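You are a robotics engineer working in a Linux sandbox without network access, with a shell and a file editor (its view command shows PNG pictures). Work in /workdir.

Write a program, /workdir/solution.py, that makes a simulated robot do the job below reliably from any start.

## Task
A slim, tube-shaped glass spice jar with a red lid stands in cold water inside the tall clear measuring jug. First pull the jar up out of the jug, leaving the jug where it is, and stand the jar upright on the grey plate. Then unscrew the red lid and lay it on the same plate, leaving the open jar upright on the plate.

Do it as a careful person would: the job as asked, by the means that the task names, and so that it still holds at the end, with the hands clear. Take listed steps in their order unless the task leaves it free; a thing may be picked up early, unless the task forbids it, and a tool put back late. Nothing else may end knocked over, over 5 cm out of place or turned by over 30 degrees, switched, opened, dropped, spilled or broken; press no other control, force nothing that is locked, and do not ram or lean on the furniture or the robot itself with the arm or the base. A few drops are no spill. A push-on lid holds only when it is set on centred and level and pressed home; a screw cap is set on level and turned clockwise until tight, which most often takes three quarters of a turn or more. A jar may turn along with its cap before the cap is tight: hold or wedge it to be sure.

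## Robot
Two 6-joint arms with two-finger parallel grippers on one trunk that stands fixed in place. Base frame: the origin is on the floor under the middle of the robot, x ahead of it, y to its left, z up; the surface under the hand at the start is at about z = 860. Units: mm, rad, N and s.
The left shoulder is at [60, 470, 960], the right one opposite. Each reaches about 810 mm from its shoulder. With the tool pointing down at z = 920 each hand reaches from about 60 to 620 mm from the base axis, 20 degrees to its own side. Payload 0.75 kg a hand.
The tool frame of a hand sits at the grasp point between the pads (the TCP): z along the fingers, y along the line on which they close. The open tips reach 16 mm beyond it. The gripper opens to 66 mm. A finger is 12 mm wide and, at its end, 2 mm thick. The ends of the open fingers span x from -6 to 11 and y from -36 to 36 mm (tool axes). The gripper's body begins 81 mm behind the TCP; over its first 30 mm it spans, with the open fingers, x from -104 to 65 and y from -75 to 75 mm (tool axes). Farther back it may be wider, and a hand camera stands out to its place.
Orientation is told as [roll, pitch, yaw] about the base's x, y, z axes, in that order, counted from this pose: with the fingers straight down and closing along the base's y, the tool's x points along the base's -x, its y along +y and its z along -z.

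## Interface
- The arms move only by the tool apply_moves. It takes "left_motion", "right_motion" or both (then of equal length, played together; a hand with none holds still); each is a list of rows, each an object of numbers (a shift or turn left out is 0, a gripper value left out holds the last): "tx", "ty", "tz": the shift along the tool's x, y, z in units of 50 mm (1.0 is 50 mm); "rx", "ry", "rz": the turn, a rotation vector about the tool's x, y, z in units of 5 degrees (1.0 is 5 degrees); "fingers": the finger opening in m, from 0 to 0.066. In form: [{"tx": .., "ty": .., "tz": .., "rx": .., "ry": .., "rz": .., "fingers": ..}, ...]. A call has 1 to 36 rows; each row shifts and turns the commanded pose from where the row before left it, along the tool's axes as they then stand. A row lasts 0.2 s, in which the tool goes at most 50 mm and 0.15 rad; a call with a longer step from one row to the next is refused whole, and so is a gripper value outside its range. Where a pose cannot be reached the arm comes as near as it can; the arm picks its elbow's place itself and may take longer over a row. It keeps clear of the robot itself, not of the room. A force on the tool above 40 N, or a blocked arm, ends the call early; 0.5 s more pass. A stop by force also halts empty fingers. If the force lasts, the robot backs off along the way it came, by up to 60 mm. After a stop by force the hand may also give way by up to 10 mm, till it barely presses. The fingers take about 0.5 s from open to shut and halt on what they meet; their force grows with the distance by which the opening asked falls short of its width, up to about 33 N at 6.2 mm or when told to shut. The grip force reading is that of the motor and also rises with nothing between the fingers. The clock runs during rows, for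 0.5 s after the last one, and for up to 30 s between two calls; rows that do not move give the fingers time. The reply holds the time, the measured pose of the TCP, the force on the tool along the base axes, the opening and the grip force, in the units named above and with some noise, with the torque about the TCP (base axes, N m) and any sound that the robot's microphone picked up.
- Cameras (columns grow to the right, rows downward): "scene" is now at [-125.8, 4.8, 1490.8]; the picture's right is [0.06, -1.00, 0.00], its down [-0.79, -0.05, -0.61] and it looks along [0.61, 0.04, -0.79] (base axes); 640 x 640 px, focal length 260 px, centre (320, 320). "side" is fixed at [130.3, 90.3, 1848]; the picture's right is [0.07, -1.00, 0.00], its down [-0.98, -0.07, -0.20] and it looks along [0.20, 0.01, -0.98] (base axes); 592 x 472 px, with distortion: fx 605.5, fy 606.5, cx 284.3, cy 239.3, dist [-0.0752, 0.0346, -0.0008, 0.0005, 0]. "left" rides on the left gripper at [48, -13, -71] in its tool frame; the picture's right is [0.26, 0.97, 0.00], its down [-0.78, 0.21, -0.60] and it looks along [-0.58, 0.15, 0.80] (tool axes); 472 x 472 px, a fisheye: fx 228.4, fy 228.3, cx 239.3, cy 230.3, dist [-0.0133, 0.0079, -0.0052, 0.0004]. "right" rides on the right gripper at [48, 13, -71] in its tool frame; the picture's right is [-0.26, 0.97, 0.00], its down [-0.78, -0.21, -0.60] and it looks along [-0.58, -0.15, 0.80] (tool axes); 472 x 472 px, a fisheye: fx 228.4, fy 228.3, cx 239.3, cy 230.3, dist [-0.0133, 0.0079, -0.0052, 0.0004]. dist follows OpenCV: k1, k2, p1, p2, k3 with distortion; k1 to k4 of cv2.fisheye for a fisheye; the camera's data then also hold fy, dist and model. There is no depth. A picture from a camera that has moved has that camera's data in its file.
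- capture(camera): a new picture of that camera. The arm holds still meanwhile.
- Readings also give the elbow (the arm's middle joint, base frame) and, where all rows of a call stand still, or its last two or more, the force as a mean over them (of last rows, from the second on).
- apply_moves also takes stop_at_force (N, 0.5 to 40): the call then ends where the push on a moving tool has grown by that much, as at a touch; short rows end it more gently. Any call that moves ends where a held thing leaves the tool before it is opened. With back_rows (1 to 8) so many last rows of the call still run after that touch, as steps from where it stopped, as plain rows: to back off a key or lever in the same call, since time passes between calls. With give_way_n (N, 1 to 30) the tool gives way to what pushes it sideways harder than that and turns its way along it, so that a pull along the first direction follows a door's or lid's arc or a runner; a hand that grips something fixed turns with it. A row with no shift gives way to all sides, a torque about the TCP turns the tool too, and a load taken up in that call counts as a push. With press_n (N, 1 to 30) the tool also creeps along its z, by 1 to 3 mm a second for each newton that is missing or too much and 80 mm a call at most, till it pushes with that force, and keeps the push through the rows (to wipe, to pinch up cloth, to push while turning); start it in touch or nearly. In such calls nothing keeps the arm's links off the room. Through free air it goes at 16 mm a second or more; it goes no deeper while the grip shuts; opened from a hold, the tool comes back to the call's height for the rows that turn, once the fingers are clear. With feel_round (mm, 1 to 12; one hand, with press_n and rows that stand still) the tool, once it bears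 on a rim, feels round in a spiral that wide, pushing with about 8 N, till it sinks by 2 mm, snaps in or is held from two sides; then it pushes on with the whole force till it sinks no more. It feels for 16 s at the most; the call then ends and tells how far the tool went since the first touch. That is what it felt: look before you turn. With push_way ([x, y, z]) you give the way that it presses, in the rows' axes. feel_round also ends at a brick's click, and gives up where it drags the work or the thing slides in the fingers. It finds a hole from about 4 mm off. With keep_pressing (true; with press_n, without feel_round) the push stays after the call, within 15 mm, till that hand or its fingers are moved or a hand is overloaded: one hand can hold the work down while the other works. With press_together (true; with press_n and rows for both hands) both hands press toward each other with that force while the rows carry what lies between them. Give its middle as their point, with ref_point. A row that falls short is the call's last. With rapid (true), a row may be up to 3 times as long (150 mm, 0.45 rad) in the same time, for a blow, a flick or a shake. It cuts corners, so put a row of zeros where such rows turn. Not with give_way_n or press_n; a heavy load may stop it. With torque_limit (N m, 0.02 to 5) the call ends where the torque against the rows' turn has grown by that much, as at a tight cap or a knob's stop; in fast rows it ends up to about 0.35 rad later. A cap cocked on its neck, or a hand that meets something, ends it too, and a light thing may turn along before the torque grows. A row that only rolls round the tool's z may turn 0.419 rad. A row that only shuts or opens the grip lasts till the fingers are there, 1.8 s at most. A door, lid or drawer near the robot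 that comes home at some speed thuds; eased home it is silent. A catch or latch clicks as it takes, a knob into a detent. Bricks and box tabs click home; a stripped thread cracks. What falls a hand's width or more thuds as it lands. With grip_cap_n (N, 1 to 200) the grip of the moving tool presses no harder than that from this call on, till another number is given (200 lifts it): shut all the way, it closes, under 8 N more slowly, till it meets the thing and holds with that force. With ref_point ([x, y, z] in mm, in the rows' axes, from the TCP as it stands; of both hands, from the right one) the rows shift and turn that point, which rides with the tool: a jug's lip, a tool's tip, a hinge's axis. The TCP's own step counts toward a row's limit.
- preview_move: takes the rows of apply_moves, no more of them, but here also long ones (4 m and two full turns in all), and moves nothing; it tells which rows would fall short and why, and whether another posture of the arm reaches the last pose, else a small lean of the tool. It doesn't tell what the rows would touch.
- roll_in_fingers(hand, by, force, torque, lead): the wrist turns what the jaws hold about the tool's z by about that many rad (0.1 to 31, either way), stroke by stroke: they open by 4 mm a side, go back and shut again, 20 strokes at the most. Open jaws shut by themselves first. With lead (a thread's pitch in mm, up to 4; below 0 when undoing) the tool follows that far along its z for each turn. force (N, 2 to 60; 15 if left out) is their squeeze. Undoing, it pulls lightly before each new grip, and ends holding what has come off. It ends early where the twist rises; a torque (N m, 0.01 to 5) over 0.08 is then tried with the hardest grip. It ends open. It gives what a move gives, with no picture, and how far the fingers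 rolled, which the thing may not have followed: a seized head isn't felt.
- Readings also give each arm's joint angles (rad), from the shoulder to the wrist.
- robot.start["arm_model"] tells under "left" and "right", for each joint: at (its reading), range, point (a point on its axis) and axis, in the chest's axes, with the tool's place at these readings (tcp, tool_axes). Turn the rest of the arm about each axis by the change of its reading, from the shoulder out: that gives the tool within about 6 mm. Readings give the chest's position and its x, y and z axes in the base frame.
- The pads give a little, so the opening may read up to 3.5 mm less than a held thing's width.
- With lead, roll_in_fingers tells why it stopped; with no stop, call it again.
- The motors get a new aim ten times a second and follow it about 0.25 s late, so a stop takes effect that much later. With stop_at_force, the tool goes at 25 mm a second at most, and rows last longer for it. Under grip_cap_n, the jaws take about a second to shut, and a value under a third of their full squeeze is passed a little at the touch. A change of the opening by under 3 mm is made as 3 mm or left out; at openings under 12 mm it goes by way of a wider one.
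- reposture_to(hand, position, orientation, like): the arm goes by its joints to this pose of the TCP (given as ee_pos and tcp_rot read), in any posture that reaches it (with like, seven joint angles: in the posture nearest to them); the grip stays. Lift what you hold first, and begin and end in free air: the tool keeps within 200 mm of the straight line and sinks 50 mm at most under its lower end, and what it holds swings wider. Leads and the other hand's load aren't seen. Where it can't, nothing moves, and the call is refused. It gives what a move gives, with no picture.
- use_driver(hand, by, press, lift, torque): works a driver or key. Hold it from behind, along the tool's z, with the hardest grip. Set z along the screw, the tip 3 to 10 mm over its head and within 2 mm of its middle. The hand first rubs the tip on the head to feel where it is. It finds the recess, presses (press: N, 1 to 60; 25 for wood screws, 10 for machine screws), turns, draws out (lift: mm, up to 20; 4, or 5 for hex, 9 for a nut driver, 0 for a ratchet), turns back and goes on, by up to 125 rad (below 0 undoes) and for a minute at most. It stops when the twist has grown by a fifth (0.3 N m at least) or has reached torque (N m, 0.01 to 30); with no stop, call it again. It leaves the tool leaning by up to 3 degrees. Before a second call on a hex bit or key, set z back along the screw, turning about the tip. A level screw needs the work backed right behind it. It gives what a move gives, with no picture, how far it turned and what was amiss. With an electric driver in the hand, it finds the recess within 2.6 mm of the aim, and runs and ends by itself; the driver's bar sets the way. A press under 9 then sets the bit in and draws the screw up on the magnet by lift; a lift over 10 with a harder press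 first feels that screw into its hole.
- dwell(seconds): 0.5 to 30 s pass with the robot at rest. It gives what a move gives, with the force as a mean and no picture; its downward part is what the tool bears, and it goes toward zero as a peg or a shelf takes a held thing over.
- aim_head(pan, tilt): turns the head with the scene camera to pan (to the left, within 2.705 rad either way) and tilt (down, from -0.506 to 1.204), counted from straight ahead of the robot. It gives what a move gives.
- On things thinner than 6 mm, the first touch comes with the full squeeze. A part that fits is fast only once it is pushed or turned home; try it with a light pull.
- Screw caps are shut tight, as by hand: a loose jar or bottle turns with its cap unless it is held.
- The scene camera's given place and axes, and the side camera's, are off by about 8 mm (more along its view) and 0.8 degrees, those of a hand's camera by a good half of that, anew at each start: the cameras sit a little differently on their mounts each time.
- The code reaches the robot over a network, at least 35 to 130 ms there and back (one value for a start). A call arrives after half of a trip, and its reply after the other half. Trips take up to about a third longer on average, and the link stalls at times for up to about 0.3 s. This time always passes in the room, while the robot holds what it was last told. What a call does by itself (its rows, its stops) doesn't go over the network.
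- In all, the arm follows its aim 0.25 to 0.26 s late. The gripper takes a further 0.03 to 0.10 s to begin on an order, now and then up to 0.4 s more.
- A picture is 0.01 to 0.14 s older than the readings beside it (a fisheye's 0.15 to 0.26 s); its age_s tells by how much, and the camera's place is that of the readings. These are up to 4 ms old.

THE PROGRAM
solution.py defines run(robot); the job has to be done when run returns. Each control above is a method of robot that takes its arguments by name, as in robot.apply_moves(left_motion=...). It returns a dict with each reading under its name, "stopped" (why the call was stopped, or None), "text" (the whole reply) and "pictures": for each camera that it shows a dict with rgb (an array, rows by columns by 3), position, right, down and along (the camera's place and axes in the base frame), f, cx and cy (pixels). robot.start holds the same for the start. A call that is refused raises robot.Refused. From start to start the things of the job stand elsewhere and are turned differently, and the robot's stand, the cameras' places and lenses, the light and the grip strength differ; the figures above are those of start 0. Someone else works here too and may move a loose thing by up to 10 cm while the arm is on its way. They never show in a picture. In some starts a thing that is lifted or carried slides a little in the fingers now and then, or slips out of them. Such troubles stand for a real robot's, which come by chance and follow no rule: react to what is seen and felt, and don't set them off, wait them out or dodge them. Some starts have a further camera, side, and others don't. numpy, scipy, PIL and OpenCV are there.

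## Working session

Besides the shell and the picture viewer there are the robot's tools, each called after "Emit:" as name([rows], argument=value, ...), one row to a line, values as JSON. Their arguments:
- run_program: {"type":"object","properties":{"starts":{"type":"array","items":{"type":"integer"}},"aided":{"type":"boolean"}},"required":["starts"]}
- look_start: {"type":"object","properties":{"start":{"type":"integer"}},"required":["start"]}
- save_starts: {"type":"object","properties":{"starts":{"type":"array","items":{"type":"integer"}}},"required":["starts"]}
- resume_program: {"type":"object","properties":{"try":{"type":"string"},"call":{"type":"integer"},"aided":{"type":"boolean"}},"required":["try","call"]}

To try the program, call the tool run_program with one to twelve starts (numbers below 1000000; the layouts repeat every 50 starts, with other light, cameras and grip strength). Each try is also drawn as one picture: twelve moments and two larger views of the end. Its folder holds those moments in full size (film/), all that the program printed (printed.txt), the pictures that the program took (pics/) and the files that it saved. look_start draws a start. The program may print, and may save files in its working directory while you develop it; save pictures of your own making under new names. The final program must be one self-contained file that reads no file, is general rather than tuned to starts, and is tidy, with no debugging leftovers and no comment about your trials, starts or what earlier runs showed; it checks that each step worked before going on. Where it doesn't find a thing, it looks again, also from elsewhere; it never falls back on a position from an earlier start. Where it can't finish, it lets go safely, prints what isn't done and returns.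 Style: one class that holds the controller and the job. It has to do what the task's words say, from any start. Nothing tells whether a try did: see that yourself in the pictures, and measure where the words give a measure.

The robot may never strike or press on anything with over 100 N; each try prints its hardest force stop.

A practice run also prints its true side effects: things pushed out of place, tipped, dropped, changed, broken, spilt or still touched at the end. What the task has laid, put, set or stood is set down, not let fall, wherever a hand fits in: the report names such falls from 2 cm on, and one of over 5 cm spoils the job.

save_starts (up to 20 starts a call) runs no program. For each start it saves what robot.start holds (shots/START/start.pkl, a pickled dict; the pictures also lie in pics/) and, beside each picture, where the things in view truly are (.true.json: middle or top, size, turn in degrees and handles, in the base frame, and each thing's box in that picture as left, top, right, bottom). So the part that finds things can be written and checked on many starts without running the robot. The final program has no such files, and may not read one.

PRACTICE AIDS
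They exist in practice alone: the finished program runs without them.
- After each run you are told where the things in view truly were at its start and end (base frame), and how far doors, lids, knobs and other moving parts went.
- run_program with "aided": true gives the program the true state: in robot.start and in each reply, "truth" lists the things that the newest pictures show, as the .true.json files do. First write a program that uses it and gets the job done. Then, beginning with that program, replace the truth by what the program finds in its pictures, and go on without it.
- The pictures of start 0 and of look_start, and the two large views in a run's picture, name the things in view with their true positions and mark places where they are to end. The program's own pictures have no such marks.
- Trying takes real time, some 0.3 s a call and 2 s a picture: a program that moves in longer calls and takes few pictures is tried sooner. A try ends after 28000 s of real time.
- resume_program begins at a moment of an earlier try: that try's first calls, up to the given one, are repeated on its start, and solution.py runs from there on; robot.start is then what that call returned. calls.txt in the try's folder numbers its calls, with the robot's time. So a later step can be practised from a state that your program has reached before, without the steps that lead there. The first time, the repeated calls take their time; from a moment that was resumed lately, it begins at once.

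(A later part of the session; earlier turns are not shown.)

```bash
cd /workdir && cat mk.sh && wc src/core.py src/job.py && cat src/core.py
```

```text
cat src/core.py src/job.py > src/whole.py; cat src/whole.py src/devbase.py src/$1.py > solution.py; python3 -m py_compile solution.py
  563  3636 29699 src/core.py
  594  3368 29823 src/job.py
 1157  7004 59522 total
"""Pull the spice jar out of the jug, stand it on the plate, unscrew its lid and lay the lid beside it.

Lengths are in mm, angles in rad. A pose is (position, axes). A jar is (middle of the lid's top, axis).
"""
from types import SimpleNamespace

import cv2
import numpy as np
from scipy.ndimage import map_coordinates
from scipy.optimize import least_squares
from scipy.spatial.transform import Rotation

HANDS = ("left", "right")
UP = np.array([0.0, 0.0, 1.0])
TOOL_DOWN = np.diag([-1.0, 1.0, -1.0])

# The things. Round shapes are rings of (depth under the lid's top, radius).
JAR_HEIGHT, LID_HEIGHT, THREAD_PITCH = 103.0, 18.0, 4.0
LID = ((0.0, 17.8), (1.5, 19.3), (18.0, 19.3))
SPICE = ((96.0, 20.5), (99.7, 20.2))
JUG_FLOOR_Z, JUG_RIM_Z, WATER_DEPTH, WATER_RADIUS = 864.0, 1005.0, 57.0, 52.0
PLATE_RADIUS, PLATE_FLOOR_Z, PLATE_RIM_Z = 99.7, 866.5, 880.0
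WORK_AREA, WORK_RADIUS, LYING_Z = np.array([430.0, 0.0, 0.0]), 480.0, 888.0

# The robot. A finger's edges and corners are in the tool's axes, with the fingers shut.
LINK, ARM_REACH, WRIST_TO_TCP, PAD_X = 303.0, 570.0, 200.0, 3.6
CARRY_Z, BODY_DEPTH, JUG_LEAN, LID_LEAN = JUG_RIM_Z + 28, 30.0, 0.1, 0.3
LOOSENING, STROKE, JAR_OFF_CENTRE, LID_FROM_JAR = 3.5, 1.4, 15.0, 62.0
PRESS = 8
BEFORE_CHEST = np.array([200.0, 0.0, 957.0])
FINGER_EDGES = (((-1.2, 0.2, 16.0), (-21.4, 5.7, -40.0)), ((14.8, 15.4, -15.0), (8.4, 2.4, 16.0)),
                ((7.0, 0.2, 16.0), (0.2, 0.2, 16.0)))
FINGER_CORNERS = np.array([(21, 27, -31), (-20, 5.3, -35), (-1.2, 2.4, 16), (8.4, 2.4, 16)])
CAMERA_PLACE, CAMERA_CORNER = np.array([48.2, -12.8, -71.2]), np.array([65.0, 0.0, -85.0])
CAMERA_AXES = np.array([[0.2562, 0.9666, 0.0], [-0.7758, 0.2056, -0.5966], [-0.5767, 0.1529, 0.8026]])
COMPASS = np.exp(2j * np.pi * np.arange(60) / 60).view(float).reshape(-1, 2)


def norm(v):
    return np.linalg.norm(v, axis=-1)


def unit(v):
    return v / norm(v)[..., None]


def at_height(point, z):
    return np.array([point[0], point[1], z])


def turn(rotvec):
    return Rotation.from_rotvec(rotvec).as_matrix()


def turn_between(a, b):
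    return Rotation.from_matrix(b @ a.T).as_rotvec()


def nearest_rotation(m):
    u, _, vt = np.linalg.svd(m)
    return u @ vt


def leaning(heading, lean, axis=UP):
    """Tool axes that point down along an axis, with the tips swung toward the heading by lean."""
    y = unit(np.cross(axis, heading))
    z = np.cross(y, axis) * np.sin(lean) - axis * np.cos(lean)
    return np.column_stack([np.cross(y, z), y, z])


def pads_at(point, axes):
    return point - PAD_X * axes[:, 0], axes


def ring(centre, radius, axis=UP, count=90):
    a = unit(np.cross(axis, [0.3, 0.9, 0.1]))
    t = np.linspace(0, 2 * np.pi, count, endpoint=False)[:, None]
    return centre + radius * (np.cos(t) * a + np.sin(t) * np.cross(axis, a))


def sample(image, uv):
    return map_coordinates(image, [uv[..., 1], uv[..., 0]], order=1, mode="nearest")


def to_pixels(view, local):
    k = view.dist
    if view.fisheye:
        r = np.hypot(local[..., 0], local[..., 1]) + 1e-9
        t = np.arctan2(r, local[..., 2])
        bent = t * np.polyval([k[3], k[2], k[1], k[0], 1.0], np.minimum(t, 1.6) ** 2)
        return local[..., :2] * (bent / r)[..., None] * view.f + view.centre
    x, y = np.moveaxis(local[..., :2] / np.maximum(local[..., 2:], 1e-6), -1, 0)
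    r2 = x * x + y * y
    gain = np.polyval([k[4], k[1], k[0], 1.0], np.minimum(r2, 1.5))
    bent = [x * gain + 2 * k[2] * x * y + k[3] * (r2 + 2 * x * x),
            y * gain + 2 * k[3] * x * y + k[2] * (r2 + 2 * y * y)]
    return np.stack(bent, -1) * view.f + view.centre


def project(view, points):
    return to_pixels(view, (points - view.position) @ view.axes)


def rays(view, uv):
    wanted = (np.asarray(uv, float) - view.centre) / view.f
    flat = wanted.copy()
    for _ in range(10):
        if view.fisheye:
            t = norm(flat)[..., None] + 1e-9
            local = np.concatenate([flat * np.sin(t) / t, np.cos(t)], -1)
        else:
            local = np.concatenate([flat, np.ones_like(flat[..., :1])], -1)
        flat += wanted - (to_pixels(view, local) - view.centre) / view.f
    return unit(local) @ view.axes.T


def on_level(view, uv, z):
    way = rays(view, uv)
    return view.position + way * (z - view.position[2]) / np.minimum(way[..., 2:], -1e-3)


def outline(view, top, axis, shape):
    """The outermost pixel of a round shape in each direction of the compass."""
    uv = project(view, np.vstack([ring(top - axis * depth, radius, axis) for depth, radius in shape]))
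    return uv[(uv @ COMPASS.T).argmax(0)]


def red_edge(view, rim, gap):
    """How well rims lie on the edge of something red, across a gap that points outward."""
    return np.clip(sample(view.red, rim - gap) - sample(view.red, rim + gap), -0.1, 0.25).mean(-1)


def robust_fit(misses, start, doubt):
    """Parameters that make most of the misses small, each held toward zero as far as its doubt is small."""
    def costs(change):
        miss = misses(change)
        return np.r_[np.sign(miss) * np.sqrt(np.log1p(miss ** 2)), change / doubt]
    return least_squares(costs, start, x_scale=np.minimum(doubt, 10.0)).x


class Unfinished(Exception):
    pass


class JarJob:
    def __init__(self, robot):
        self.robot = robot
        self.state = dict(robot.start)
        self.fixed_cameras = {camera: np.array(picture["position"], float)
                              for camera, picture in robot.start["pictures"].items() if camera not in HANDS}
        self.plate = self.jug = self.plumb = self.jar_offset = self.seat = self.worker = self.holder = None
        self.stood = self.loosened = self.lid_off = self.plate_lost = False
        self.failures = 0
        self.arm = {}
        for hand, side in zip(HANDS, (1, -1)):
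            flip = np.array([1, side, 1])
            self.arm[hand] = SimpleNamespace(
                side=side, other=HANDS[side > 0], load=None, load_height=None, calibrated=False,
                shoulder=np.add(robot.start["chest position"], robot.start["arm_model"][hand]["point"][1]),
                camera_place=CAMERA_PLACE * flip,
                camera_axes=nearest_rotation((CAMERA_AXES * flip * [[side], [1], [1]]).T))
            self.forget_aim(hand)

    # ---- Moving

    def call(self, control, **args):
        reply = getattr(self.robot, control)(**args)
        self.state.update(reply)
        return reply

    def pose(self, hand):
        axes = Rotation.from_euler("xyz", self.state[hand + "_tcp_rot"]).as_matrix() @ TOOL_DOWN
        return np.array(self.state[hand + "_ee_pos"], float), axes

    def opening(self, hand):
        return self.state[hand + "_opening"]

    def forget_aim(self, hand):
        arm = self.arm[hand]
        arm.aim, arm.lead, arm.twist = self.pose(hand), np.zeros(3), np.eye(3)

    def aim_for(self, hand, position, axes):
        """The command that brings the soft arm to a pose."""
        arm = self.arm[hand]
        return position + arm.lead, arm.twist @ axes

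    def rows(self, hand, aims, step):
        position, axes = self.arm[hand].aim
        rows = []
        for goal, goal_axes in aims:
            spin = turn_between(axes, goal_axes)
            count = int(max(norm(goal - position) / step, norm(spin) / 0.12)) + 1
            for _ in range(count):
                values = np.r_[axes.T @ (goal - position) / 50, np.degrees(axes.T @ spin) / 5] / count
                rows.append(dict(zip(("tx", "ty", "tz", "rx", "ry", "rz"), values.tolist())))
                axes = turn(spin / count) @ axes
            position = goal
        self.arm[hand].aim = position, axes
        return rows

    def play(self, hand, rows, **options):
        for first in range(0, len(rows), 36):
            reply = self.call("apply_moves", **{hand + "_motion": rows[first:first + 36]}, **options)
            trouble = reply["stopped"] or "tx" in rows[0] and next((key for key in reply if "out of reach" in key), None)
            if trouble:
                self.forget_aim(hand)
                raise Unfinished(trouble)

    def move(self, hand, path, step=25.0):
        self.play(hand, self.rows(hand, [self.aim_for(hand, *pose) for pose in path], step))

    def wound_back(self, hand, position, axes):
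        """A command from which every joint reaches the given one with its friction taken up the same way."""
        shoulder, wrist = self.arm[hand].shoulder, position - WRIST_TO_TCP * axes[:, 2]
        span, hinge = wrist - shoulder, np.cross(UP, self.outward(hand, wrist))
        elbow = shoulder + span / 2 + np.sqrt(max(LINK ** 2 - span @ span / 4, 0)) * unit(np.cross(span, hinge))
        fold = 0.022 if axes[2, 2] > -0.5 else -0.022
        lift = 0.028 + 0.035 * norm(span[:2]) / 1000
        for point, spin in ((wrist, -0.01 * hinge), (elbow, fold * hinge), (shoulder, -lift * hinge), (shoulder, 0.01 * UP)):
            position, axes = point + turn(spin) @ (position - point), turn(spin) @ axes
        return position, axes

    def settle(self, hand, position, axes, within=2.0, step=25.0, via=()):
        """Go to a pose, and correct the command until the hand really is there."""
        arm = self.arm[hand]
        for _ in range(4):
            aim = self.aim_for(hand, position, axes)
            rows = self.rows(hand, [self.aim_for(hand, *pose) for pose in via] + [self.wound_back(hand, *aim)], step)
            self.play(hand, rows + [{}, {}] + self.rows(hand, [aim], 10.0) + [{}])
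            now, now_axes = self.pose(hand)
            arm.lead, arm.twist, via = aim[0] - now, aim[1] @ now_axes.T, ()
            if norm(arm.lead) > 45:
                self.forget_aim(hand)
                raise Unfinished(f"the {hand} arm is held up")
            if norm(now - position) < within and norm(turn_between(now_axes, axes)) < 0.025:
                return

    def ease_to(self, hand, position, axes):
        """Go a short way to a pose where there is no room to overshoot, and make up for what falls short."""
        self.move(hand, [(position, axes)], 8.0)
        for _ in range(2):
            short = np.clip(position - self.pose(hand)[0], -4, [4, 4, 0])
            if norm(short) > 2.0:
                self.arm[hand].lead += short
                self.move(hand, [(position, axes)], 4.0)

    def swing(self, hand, position, axes):
        """Go by the joints: the only way between pointing down and pointing sideways, past the straight wrist."""
        like = np.array(self.state[hand + "_joint angles"]) * [1, 1, 0, 1, 0, 0, 0]
        orientation = Rotation.from_matrix(axes @ TOOL_DOWN).as_euler("xyz")
        stopped = self.call("reposture_to", hand=hand, position=position.tolist(),
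                            orientation=orientation.tolist(), like=like.tolist())["stopped"]
        self.forget_aim(hand)
        if stopped:
            raise Unfinished(stopped)
        self.arm[hand].aim = position, axes

    def fingers(self, hand, width, force=200):
        self.play(hand, [{"fingers": width / 1000}, {}], grip_cap_n=force)

    def outward(self, hand, point):
        return unit((point - self.arm[hand].shoulder) * [1, 1, 0])

    def distance(self, hand, point):
        return norm((point - self.arm[hand].shoulder)[:2])

    def drawn_in(self, hand, point, distance):
        """The point, drawn toward the shoulder until it lies within a distance of it."""
        return point - self.outward(hand, point) * max(self.distance(hand, point) - distance, 0)

    def nearest_hand(self, point):
        return min(HANDS, key=lambda hand: self.distance(hand, point))

    def sideways(self, hand):
        return self.state[hand + "_joint angles"][5] < 0.3

    def reaching(self, hand, point, axes, tool_point=(PAD_X, 0, 0)):
        """The pose with a point of the tool at a place, tilted toward the shoulder as far as the arm's reach needs."""
        hinge = np.cross(self.outward(hand, point), UP)
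        for tilt in np.arange(0, 1.0, 0.01):
            tilted = turn(hinge * tilt) @ axes
            position = point - tilted @ tool_point
            if norm(position - WRIST_TO_TCP * tilted[:, 2] - self.arm[hand].shoulder) < ARM_REACH:
                return position, tilted
        raise Unfinished(f"the {hand} hand does not reach far enough")

    def from_above(self, hand, point, lean=0.0, axis=UP):
        return self.reaching(hand, point, leaning(self.outward(hand, point), lean, axis))

    def rest_pose(self, hand):
        return self.from_above(hand, self.arm[hand].shoulder + [200, -110 * self.arm[hand].side, 160])

    def turning_pose(self, hand, toward):
        return self.from_above(hand, self.arm[hand].shoulder + self.outward(hand, toward) * 270 + UP * 150)

    def rise(self, hand):
        """Draw a hand that points down straight up, off what is between its fingers and out of the jug."""
        position, axes = self.pose(hand)
        places = position + np.outer((0.15, 0.4, 0.7, 1), UP * max(65, JUG_RIM_Z + 60 - position[2]))
        path = [self.reaching(hand, place, axes, np.zeros(3)) for place in places]
        self.move(hand, path + [self.from_above(hand, places[-1])], 15.0)

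    def back_off(self, hand):
        """Draw a hand that points sideways back, off what is between its fingers."""
        position, axes = self.pose(hand)
        back = np.clip(self.distance(hand, position) - 320, 0, 100) * unit(at_height(axes[:, 2], 0))
        position[2] = max(position[2] + 5, PLATE_RIM_Z + 65)
        self.move(hand, [(position, axes), (position - back + UP * 20, axes)], 15.0)

    def withdraw(self, hand):
        """Take an empty hand to its place of rest."""
        if self.sideways(hand):
            if self.pose(hand)[0][2] < 1050:
                self.back_off(hand)
                position, axes = self.pose(hand)
                self.move(hand, [(at_height(position, 1035), leaning(axes[:, 2], 1.35))], 15.0)
            self.swing(hand, *self.turning_pose(hand, self.pose(hand)[0]))
        elif self.pose(hand)[0][2] < 1090:
            self.rise(hand)
        self.move(hand, [self.rest_pose(hand)], 35.0)

    # ---- Seeing

    def look(self, camera):
        return self.make_view(camera, self.robot.capture(camera=camera)["pictures"][camera])

    def make_view(self, camera, picture):
        rgb = np.asarray(picture["rgb"], np.float32)
        r, g, b = np.moveaxis(cv2.GaussianBlur(rgb, (0, 0), 0.8), -1, 0)
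        orange, crimson = np.maximum(g - b, 0), np.maximum(b - g, 0)
        view = SimpleNamespace(
            camera=camera, rgb=rgb, grey=(r + g + b) / 3, red=np.maximum(r - g - orange - 8 * crimson, 0) / (r + 40),
            hidden=np.pad(np.zeros_like(r[2:, 2:]), 1, constant_values=1),
            fisheye=picture.get("model") == "fisheye", dist=picture.get("dist", np.zeros(5)),
            f=np.array([picture["f"], picture.get("fy", picture["f"])]), centre=np.array([picture["cx"], picture["cy"]]),
            position=np.array(picture["position"], float),
            axes=nearest_rotation(np.array([picture["right"], picture["down"], picture["along"]], float).T))
        if camera in HANDS:
            arm, (position, axes) = self.arm[camera], self.pose(camera)
            if not arm.calibrated and not arm.load:
                self.calibrate(view)
            view.position, view.axes = position + axes @ arm.camera_place, axes @ arm.camera_axes
            view.hidden = np.maximum(view.hidden, self.own_hand(view))
        return view

    def own_hand(self, view):
        """The pixels of a hand camera that show its own hand, or nothing."""
        arm = self.arm[view.camera]
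        mask = np.ones(view.grey.shape, np.uint8)
        cv2.circle(mask, tuple(view.centre.astype(int).tolist()), 243, 0, -1)
        blade = [(-1.2, 0, 16), (8.4, 0, 16), (8.4, 2.4, 16), (14.8, 15.4, -15), (20, 5, -30), (20, 22, -30), (-24, 6, -46)]
        knuckle = [(x, y, z) for x, z in ((21, -31), (29, -40), (29, -50), (22, -66), (-24, -66), (-24, -46)) for y in (5.5, 27)]
        parts = [np.add(part, [0, self.opening(view.camera) / 2, 0]) * [1, side, 1] for part in (blade, knuckle) for side in (-1, 1)]
        parts.append(np.array([(x, y, z) for x in (-24, 20) for y in (-75, 75) for z in (-64, -66)]))
        parts.append(np.array([(x, y, z) for x in (-104, 0) for y in (-75, 75) for z in (-66, -110)]))
        for corners in parts:
            lines = np.linspace(corners[:, None], corners[None], 12).reshape(12, -1, 3)
            uv = np.round(to_pixels(view, (lines - arm.camera_place) @ arm.camera_axes)).astype(np.int32)
            part = np.zeros_like(mask)
            cv2.polylines(part, list(np.ascontiguousarray(uv.transpose(1, 0, 2))), False, 1)
            cv2.drawContours(mask, cv2.findContours(part, cv2.RETR_EXTERNAL, cv2.CHAIN_APPROX_SIMPLE)[0], -1, 1, -1)
        return cv2.dilate(mask, np.ones((7, 7), np.uint8))

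    def calibrate(self, view):
        """Find how a camera sits on its hand from the edges of the fingers."""
        def pixels(shift, spin=np.zeros(3)):
            return to_pixels(view, (points - arm.camera_place - shift[..., None, :]) @ turn(spin) @ arm.camera_axes)

        def misses(change):
            return ((edges - pixels(change[:3], change[3:])) * out).sum(1)

        arm, gap = self.arm[view.camera], [0, self.opening(view.camera) / 2, 0]
        lines = np.array([np.linspace(a, b, 14)[1:-1] + gap for a, b in FINGER_EDGES])
        points = np.vstack([*lines, *lines[:, ::-1] * [1, -1, 1]])
        along = unit(np.gradient(pixels(np.zeros(3)).reshape(6, -1, 2), axis=1)).reshape(-1, 2)
        out = along[:, ::-1] * [-1, 1]
        light, span = np.log(view.grey + 30), np.arange(-14.0, 14.1)
        shifts = np.stack(np.meshgrid(span, span, span), -1).reshape(-1, 3)
        uv = pixels(shifts)
        scores = np.clip(sample(light, uv + 2.5 * out) - sample(light, uv - 2.5 * out), -0.3, 0.5).sum(1)
        change = np.r_[shifts[scores.argmax()], 0, 0, 0]
        for _ in range(3):
            probes = pixels(change[:3], change[3:])[:, None] + out[:, None] * np.arange(-4, 4.1, 0.25)[:, None]
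            rise = sample(view.grey, probes + 0.7 * out[:, None]) - sample(view.grey, probes - 0.7 * out[:, None])
            edges, seen = probes[np.arange(len(probes)), rise.argmax(1)], rise.max(1) > 10
            change = robust_fit(lambda c: misses(c) * seen / 0.5, change, np.repeat([20, 0.01], 3))
        if np.reshape(seen & (np.abs(misses(change)) < 1.0), (6, -1)).mean(1).min() > 0.4:
            arm.camera_place, arm.camera_axes = arm.camera_place + change[:3], turn(change[3:]) @ arm.camera_axes
            arm.calibrated = True

    def red_blobs(self, view, place, within):
        """Places at the height of a given one where a red patch has the size of the lid, the nearest first."""
        found = []
        for level in (0.25, 0.12):
            for patch in cv2.findContours((view.red > level).astype(np.uint8), cv2.RETR_LIST, cv2.CHAIN_APPROX_NONE)[0]:
                hull = cv2.moments(cv2.convexHull(patch))
                if hull["m00"] > 25:
                    centre = np.array([hull["m10"], hull["m01"]]) / hull["m00"]
                    top = on_level(view, centre, place[2] - LID_HEIGHT / 2) + UP * LID_HEIGHT / 2
                    area = cv2.contourArea(outline(view, top, UP, LID).astype(np.float32))
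                    if 0.4 * area < hull["m00"] < 1.7 * area and all(norm(top - other) > 8 for other in found):
                        found.append(top)
        found = [top for top in found if norm(top - place) < within and self.distance(self.nearest_hand(top), top) < 720]
        return sorted(found, key=lambda top: norm(top - place))

    def nudged(self, view, point, rim, facing, spread):
        """The point, shifted across the view so that the facing part of its rim lies on the edge of something red."""
        distance = norm(point - view.position)
        scale = view.f[0] / distance
        span = np.linspace(-spread, spread, 2 * int(spread) + 1) * scale
        shifts = np.stack(np.meshgrid(span, span), -1).reshape(-1, 1, 2)
        best = red_edge(view, rim[facing] + shifts, max(2.0 * scale, 1.5) * COMPASS[facing]).argmax()
        middle = project(view, point)
        before, after = rays(view, [middle, middle + shifts[best, 0]])
        return point + distance * (after - before)

    def fit_red(self, view, top, axis, shape, height_doubt, sway=0.001):
        """Fit a round shape to red edges: its top, its axis and the share of its free outline that agrees."""
        def placed(change):
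            return top + change[:3], turn([*change[3:], 0]) @ axis

        def misses(change):
            return ((edges - outline(view, *placed(change), shape)) * COMPASS).sum(1)

        change, scale = np.zeros(5), view.f[0] / norm(top - view.position)
        doubt = np.array([12, 12, height_doubt, sway, sway])
        for reach in (5.0, 3.0, 1.5):
            offsets = np.linspace(-1, 1, 61)[:, None] * max(reach * scale, 2.5)
            probes = outline(view, *placed(change), shape)[:, None] + COMPASS[:, None] * offsets
            fall = sample(view.red, probes - COMPASS[:, None]) - sample(view.red, probes + COMPASS[:, None])
            edges = probes[np.arange(len(probes)), fall.argmax(1)]
            free = sample(view.hidden, edges) == 0
            seen = free & (fall.max(1) > 0.04)
            change = robust_fit(lambda c: misses(c) * seen / max(0.5, 0.15 * reach * scale), change, doubt)
        return *placed(change), np.sum(seen & (np.abs(misses(change)) < 1.3)) / max(free.sum(), 25)

    def see_lid(self, view, guesses):
        """The top and the axis of a lid close to the hand, from the guess at them that fits best, or None."""
        fits = [self.fit_red(view, self.nudged(view, top, outline(view, top, axis, LID), slice(None), 12.0), axis, LID, 8)
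                for top, axis in guesses]
        top, axis, share = max(fits, key=lambda fit: fit[2])
        return (top, axis) if share > 0.55 else None

    def spot_lid(self, view, place, within):
        """The top and the axis of the upright lid at about the height of a place, within a distance of it, or None."""
        best, best_score = None, 1.15
        for blob in self.red_blobs(view, place, within):
            guess = self.nudged(view, blob, outline(view, blob, UP, LID), slice(None), 12.0)
            top, axis, share = self.fit_red(view, guess, UP, LID, 8, sway=0.4)
            rim = outline(view, top, axis, LID)
            inside, outside = (np.median(sample(view.red, rim + (rim - rim.mean(0)) * gap)) for gap in (-0.25, 0.3))
            score = share + 2 * inside - 8 * outside
            if score > best_score and top[2] > place[2] - 32:
                best, best_score = guess, score
        if best is not None:
            return self.fit_red(view, best, UP, LID, 8 if norm(best - view.position) < 165 else 0.5)[:2]

    def see_jar(self, view, top, axis, spread, least_share=0.4):
        """The whole jar near where it is expected, seen from its side by its lid and its spice, or None."""
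        for reach in (spread, 6.0):
            foot = top - axis * JAR_HEIGHT
            upper = COMPASS @ (project(view, top) - project(view, foot)) > 0
            rim = outline(view, top, axis, LID + SPICE)
            top, foot = self.nudged(view, top, rim, upper, reach), self.nudged(view, foot, rim, ~upper, reach + 5)
            scale, axis = np.clip(JAR_HEIGHT / norm(top - foot), 0.85, 1.15), unit(top - foot)
            top = view.position + (top - view.position) * scale
        top, axis, share = self.fit_red(view, top, axis, LID + SPICE, 8, sway=0.05)
        return (top, axis) if share > least_share else None

    def spot_fallen(self, view, place, within):
        """The jar lying near a place, or None: two red ends, of which the spice is the more orange."""
        def orange(middle):
            uv = project(view, np.array([ring(middle, radius) for radius in (5, 10, 15, 20)]))
            r, g, b = (sample(view.rgb[..., k], uv) for k in range(3))
            return np.average((g - b) / np.maximum(r - g, 20), weights=sample(view.red, uv) ** 2 + 1e-9)

        ways = np.pad(COMPASS, ((0, 0), (0, 1)))
        for blob in self.red_blobs(view, at_height(place, LYING_Z + LID_HEIGHT / 2), within):
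            end = blob - UP * LID_HEIGHT / 2
            red = sample(view.red, project(view, end + ways[:, None] * np.arange(75, 101, 5)[:, None]))
            axis = -ways[red.sum(1).argmax()]
            seen = self.see_jar(view, end + axis * LID_HEIGHT / 2, axis, 12.0, least_share=0.8)
            if seen:
                top, axis = seen
                foot = top - axis * JAR_HEIGHT
                if abs(top[2] - LYING_Z) < 45 and norm(((top + foot) / 2 - self.jug)[:2]) > 68:
                    return seen if orange(foot + axis * 8) > orange(top - axis * 8) else (foot, -axis)

    def spot_jar(self, view, place, within):
        """The jar near a place, or None. Once it has been handled, it may be lying."""
        return self.jug is not None and self.spot_fallen(view, place, within) or self.spot_lid(view, place, within)

    def see_water(self, view, top):
        """The middle of the water's surface round the jar, by its dark edge, or None."""
        span = np.arange(-45, 46, 1.5)
        centres = top + np.stack(np.meshgrid(span, span, -WATER_DEPTH), -1).reshape(-1, 3)
        rings = np.array([ring(0, WATER_RADIUS + offset, count=48) for offset in (-1.5, 2)])
        uv = project(view, centres[:, None, None] + rings)
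        light = sample(np.log(view.grey + 30), uv)
        rise = (light[:, 1] - light[:, 0]) * (sample(view.hidden, uv).max(1) == 0)
        best = np.clip(rise, -0.03, 0.1).sum(1).argmax()
        return centres[best] if np.mean(rise[best] > 0.025) > 0.65 else None

    def sees_mouth(self, view, top):
        """Whether the open jar's mouth, a ring of glints, shows near where it is expected."""
        span = np.arange(-16, 17, 2.0)
        shifts = np.stack(np.meshgrid(span, span, 0), -1).reshape(-1, 1, 1, 3)
        rings = np.array([ring(top, radius, count=36) for radius in range(12, 21)])
        light = sample(np.log(view.grey + 30), project(view, rings + shifts))
        return np.mean(np.ptp(light, axis=1) > 0.1, axis=1).max() > 0.7

    def round_places(self, view, near, spread):
        """The places at the height of the plate's rim that look most like a circle of its size."""
        span = np.arange(-spread - 130, spread + 130, 3.0)
        grid = np.dstack([*np.meshgrid(near[0] + span, near[1] + span), np.full((len(span),) * 2, PLATE_RIM_Z)])
        uv = project(view, grid)
        light = cv2.GaussianBlur(sample(np.log(view.grey + 30), uv), (0, 0), 0.8)
        slope = cv2.Sobel(light, cv2.CV_64F, 1, 0) + 1j * cv2.Sobel(light, cv2.CV_64F, 0, 1)
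        edges = slope ** 2 / (np.abs(slope) ** 2 + 0.15 ** 2) * (sample(view.hidden, uv) == 0)
        steps = np.arange(-120, 121, 3.0)
        spoke = steps + 1j * steps[:, None]
        band = np.exp(-0.5 * ((np.abs(spoke) - PLATE_RADIUS) / 3) ** 2)
        kernel = band * np.exp(2j * np.angle(spoke)) / band.sum()
        score = sum(cv2.filter2D(part(edges), -1, part(kernel)) for part in (np.real, np.imag))
        peaks = (score == cv2.dilate(score, np.ones((9, 9)))) & (norm((grid - near)[..., :2]) < spread)
        return grid[peaks][np.argsort(-score[peaks])[:4]]

    def fit_plate(self, view, centre):
        """Fit the plate's rim: its middle, and the share of it that has an edge and plain grey inside."""
        def rim(change, radius=PLATE_RADIUS):
            return project(view, ring(centre + change[:3], radius, turn([*change[3:], 0]) @ UP))

        def misses(change):
            return ((edges - rim(change)) * out).sum(1)

        doubt = np.array([300, 300, 5, 0.04, 0.04] if view.camera in HANDS else [300, 300, 2, 0.003, 0.003])
        light, change = np.log(view.grey + 30), np.zeros(5)
        for reach in (12.0, 6.0, 3.0):
            points = rim(change)
            out = unit(np.roll(points, 1, 0) - np.roll(points, -1, 0))[:, ::-1] * [1, -1]
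            reaches = np.maximum(np.abs(((rim(change, PLATE_RADIUS + reach) - points) * out).sum(1)), 2)
            probes = points[:, None] + out[:, None] * np.outer(reaches, np.linspace(-1, 1, 41))[..., None]
            contrast = np.abs(sample(light, probes + out[:, None]) - sample(light, probes - out[:, None]))
            edges = probes[np.arange(len(probes)), contrast.argmax(1)]
            free = sample(view.hidden, edges) == 0
            seen = free & (contrast.max(1) > 0.04)
            change = robust_fit(lambda c: misses(c) * seen / 0.7, change, doubt)
        good = seen & (np.abs(misses(change)) < 1.0)
        inside = np.array([rim(change, radius) for radius in (55, 70, 90)])
        colour = np.stack([sample(view.rgb[..., k], inside) for k in range(3)])
        tone, around = sample(light, inside), sample(light, rim(change, PLATE_RADIUS + 18))
        if good.any():
            usual = np.median(tone[:, good])
            plain = (np.ptp(colour, axis=0) < 0.3 * colour.max(0) + 5) & (np.abs(tone - usual) < 0.17)
            good &= (plain.sum(0) >= 2) & (0.05 < np.percentile(around[good], 85) - usual < 1.0)
        return centre + change[:3], good.sum() / max(free.sum(), 65)

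    def see_plate(self, view, near, spread=140, least_share=0.3):
        """The middle of the plate's floor, or None."""
        fits = [self.fit_plate(view, centre) for centre in self.round_places(view, near, spread)]
        centre, share = max(fits, key=lambda fit: fit[1], default=(None, 0))
        return centre - UP * (PLATE_RIM_Z - PLATE_FLOOR_Z) if share > least_share else None
```

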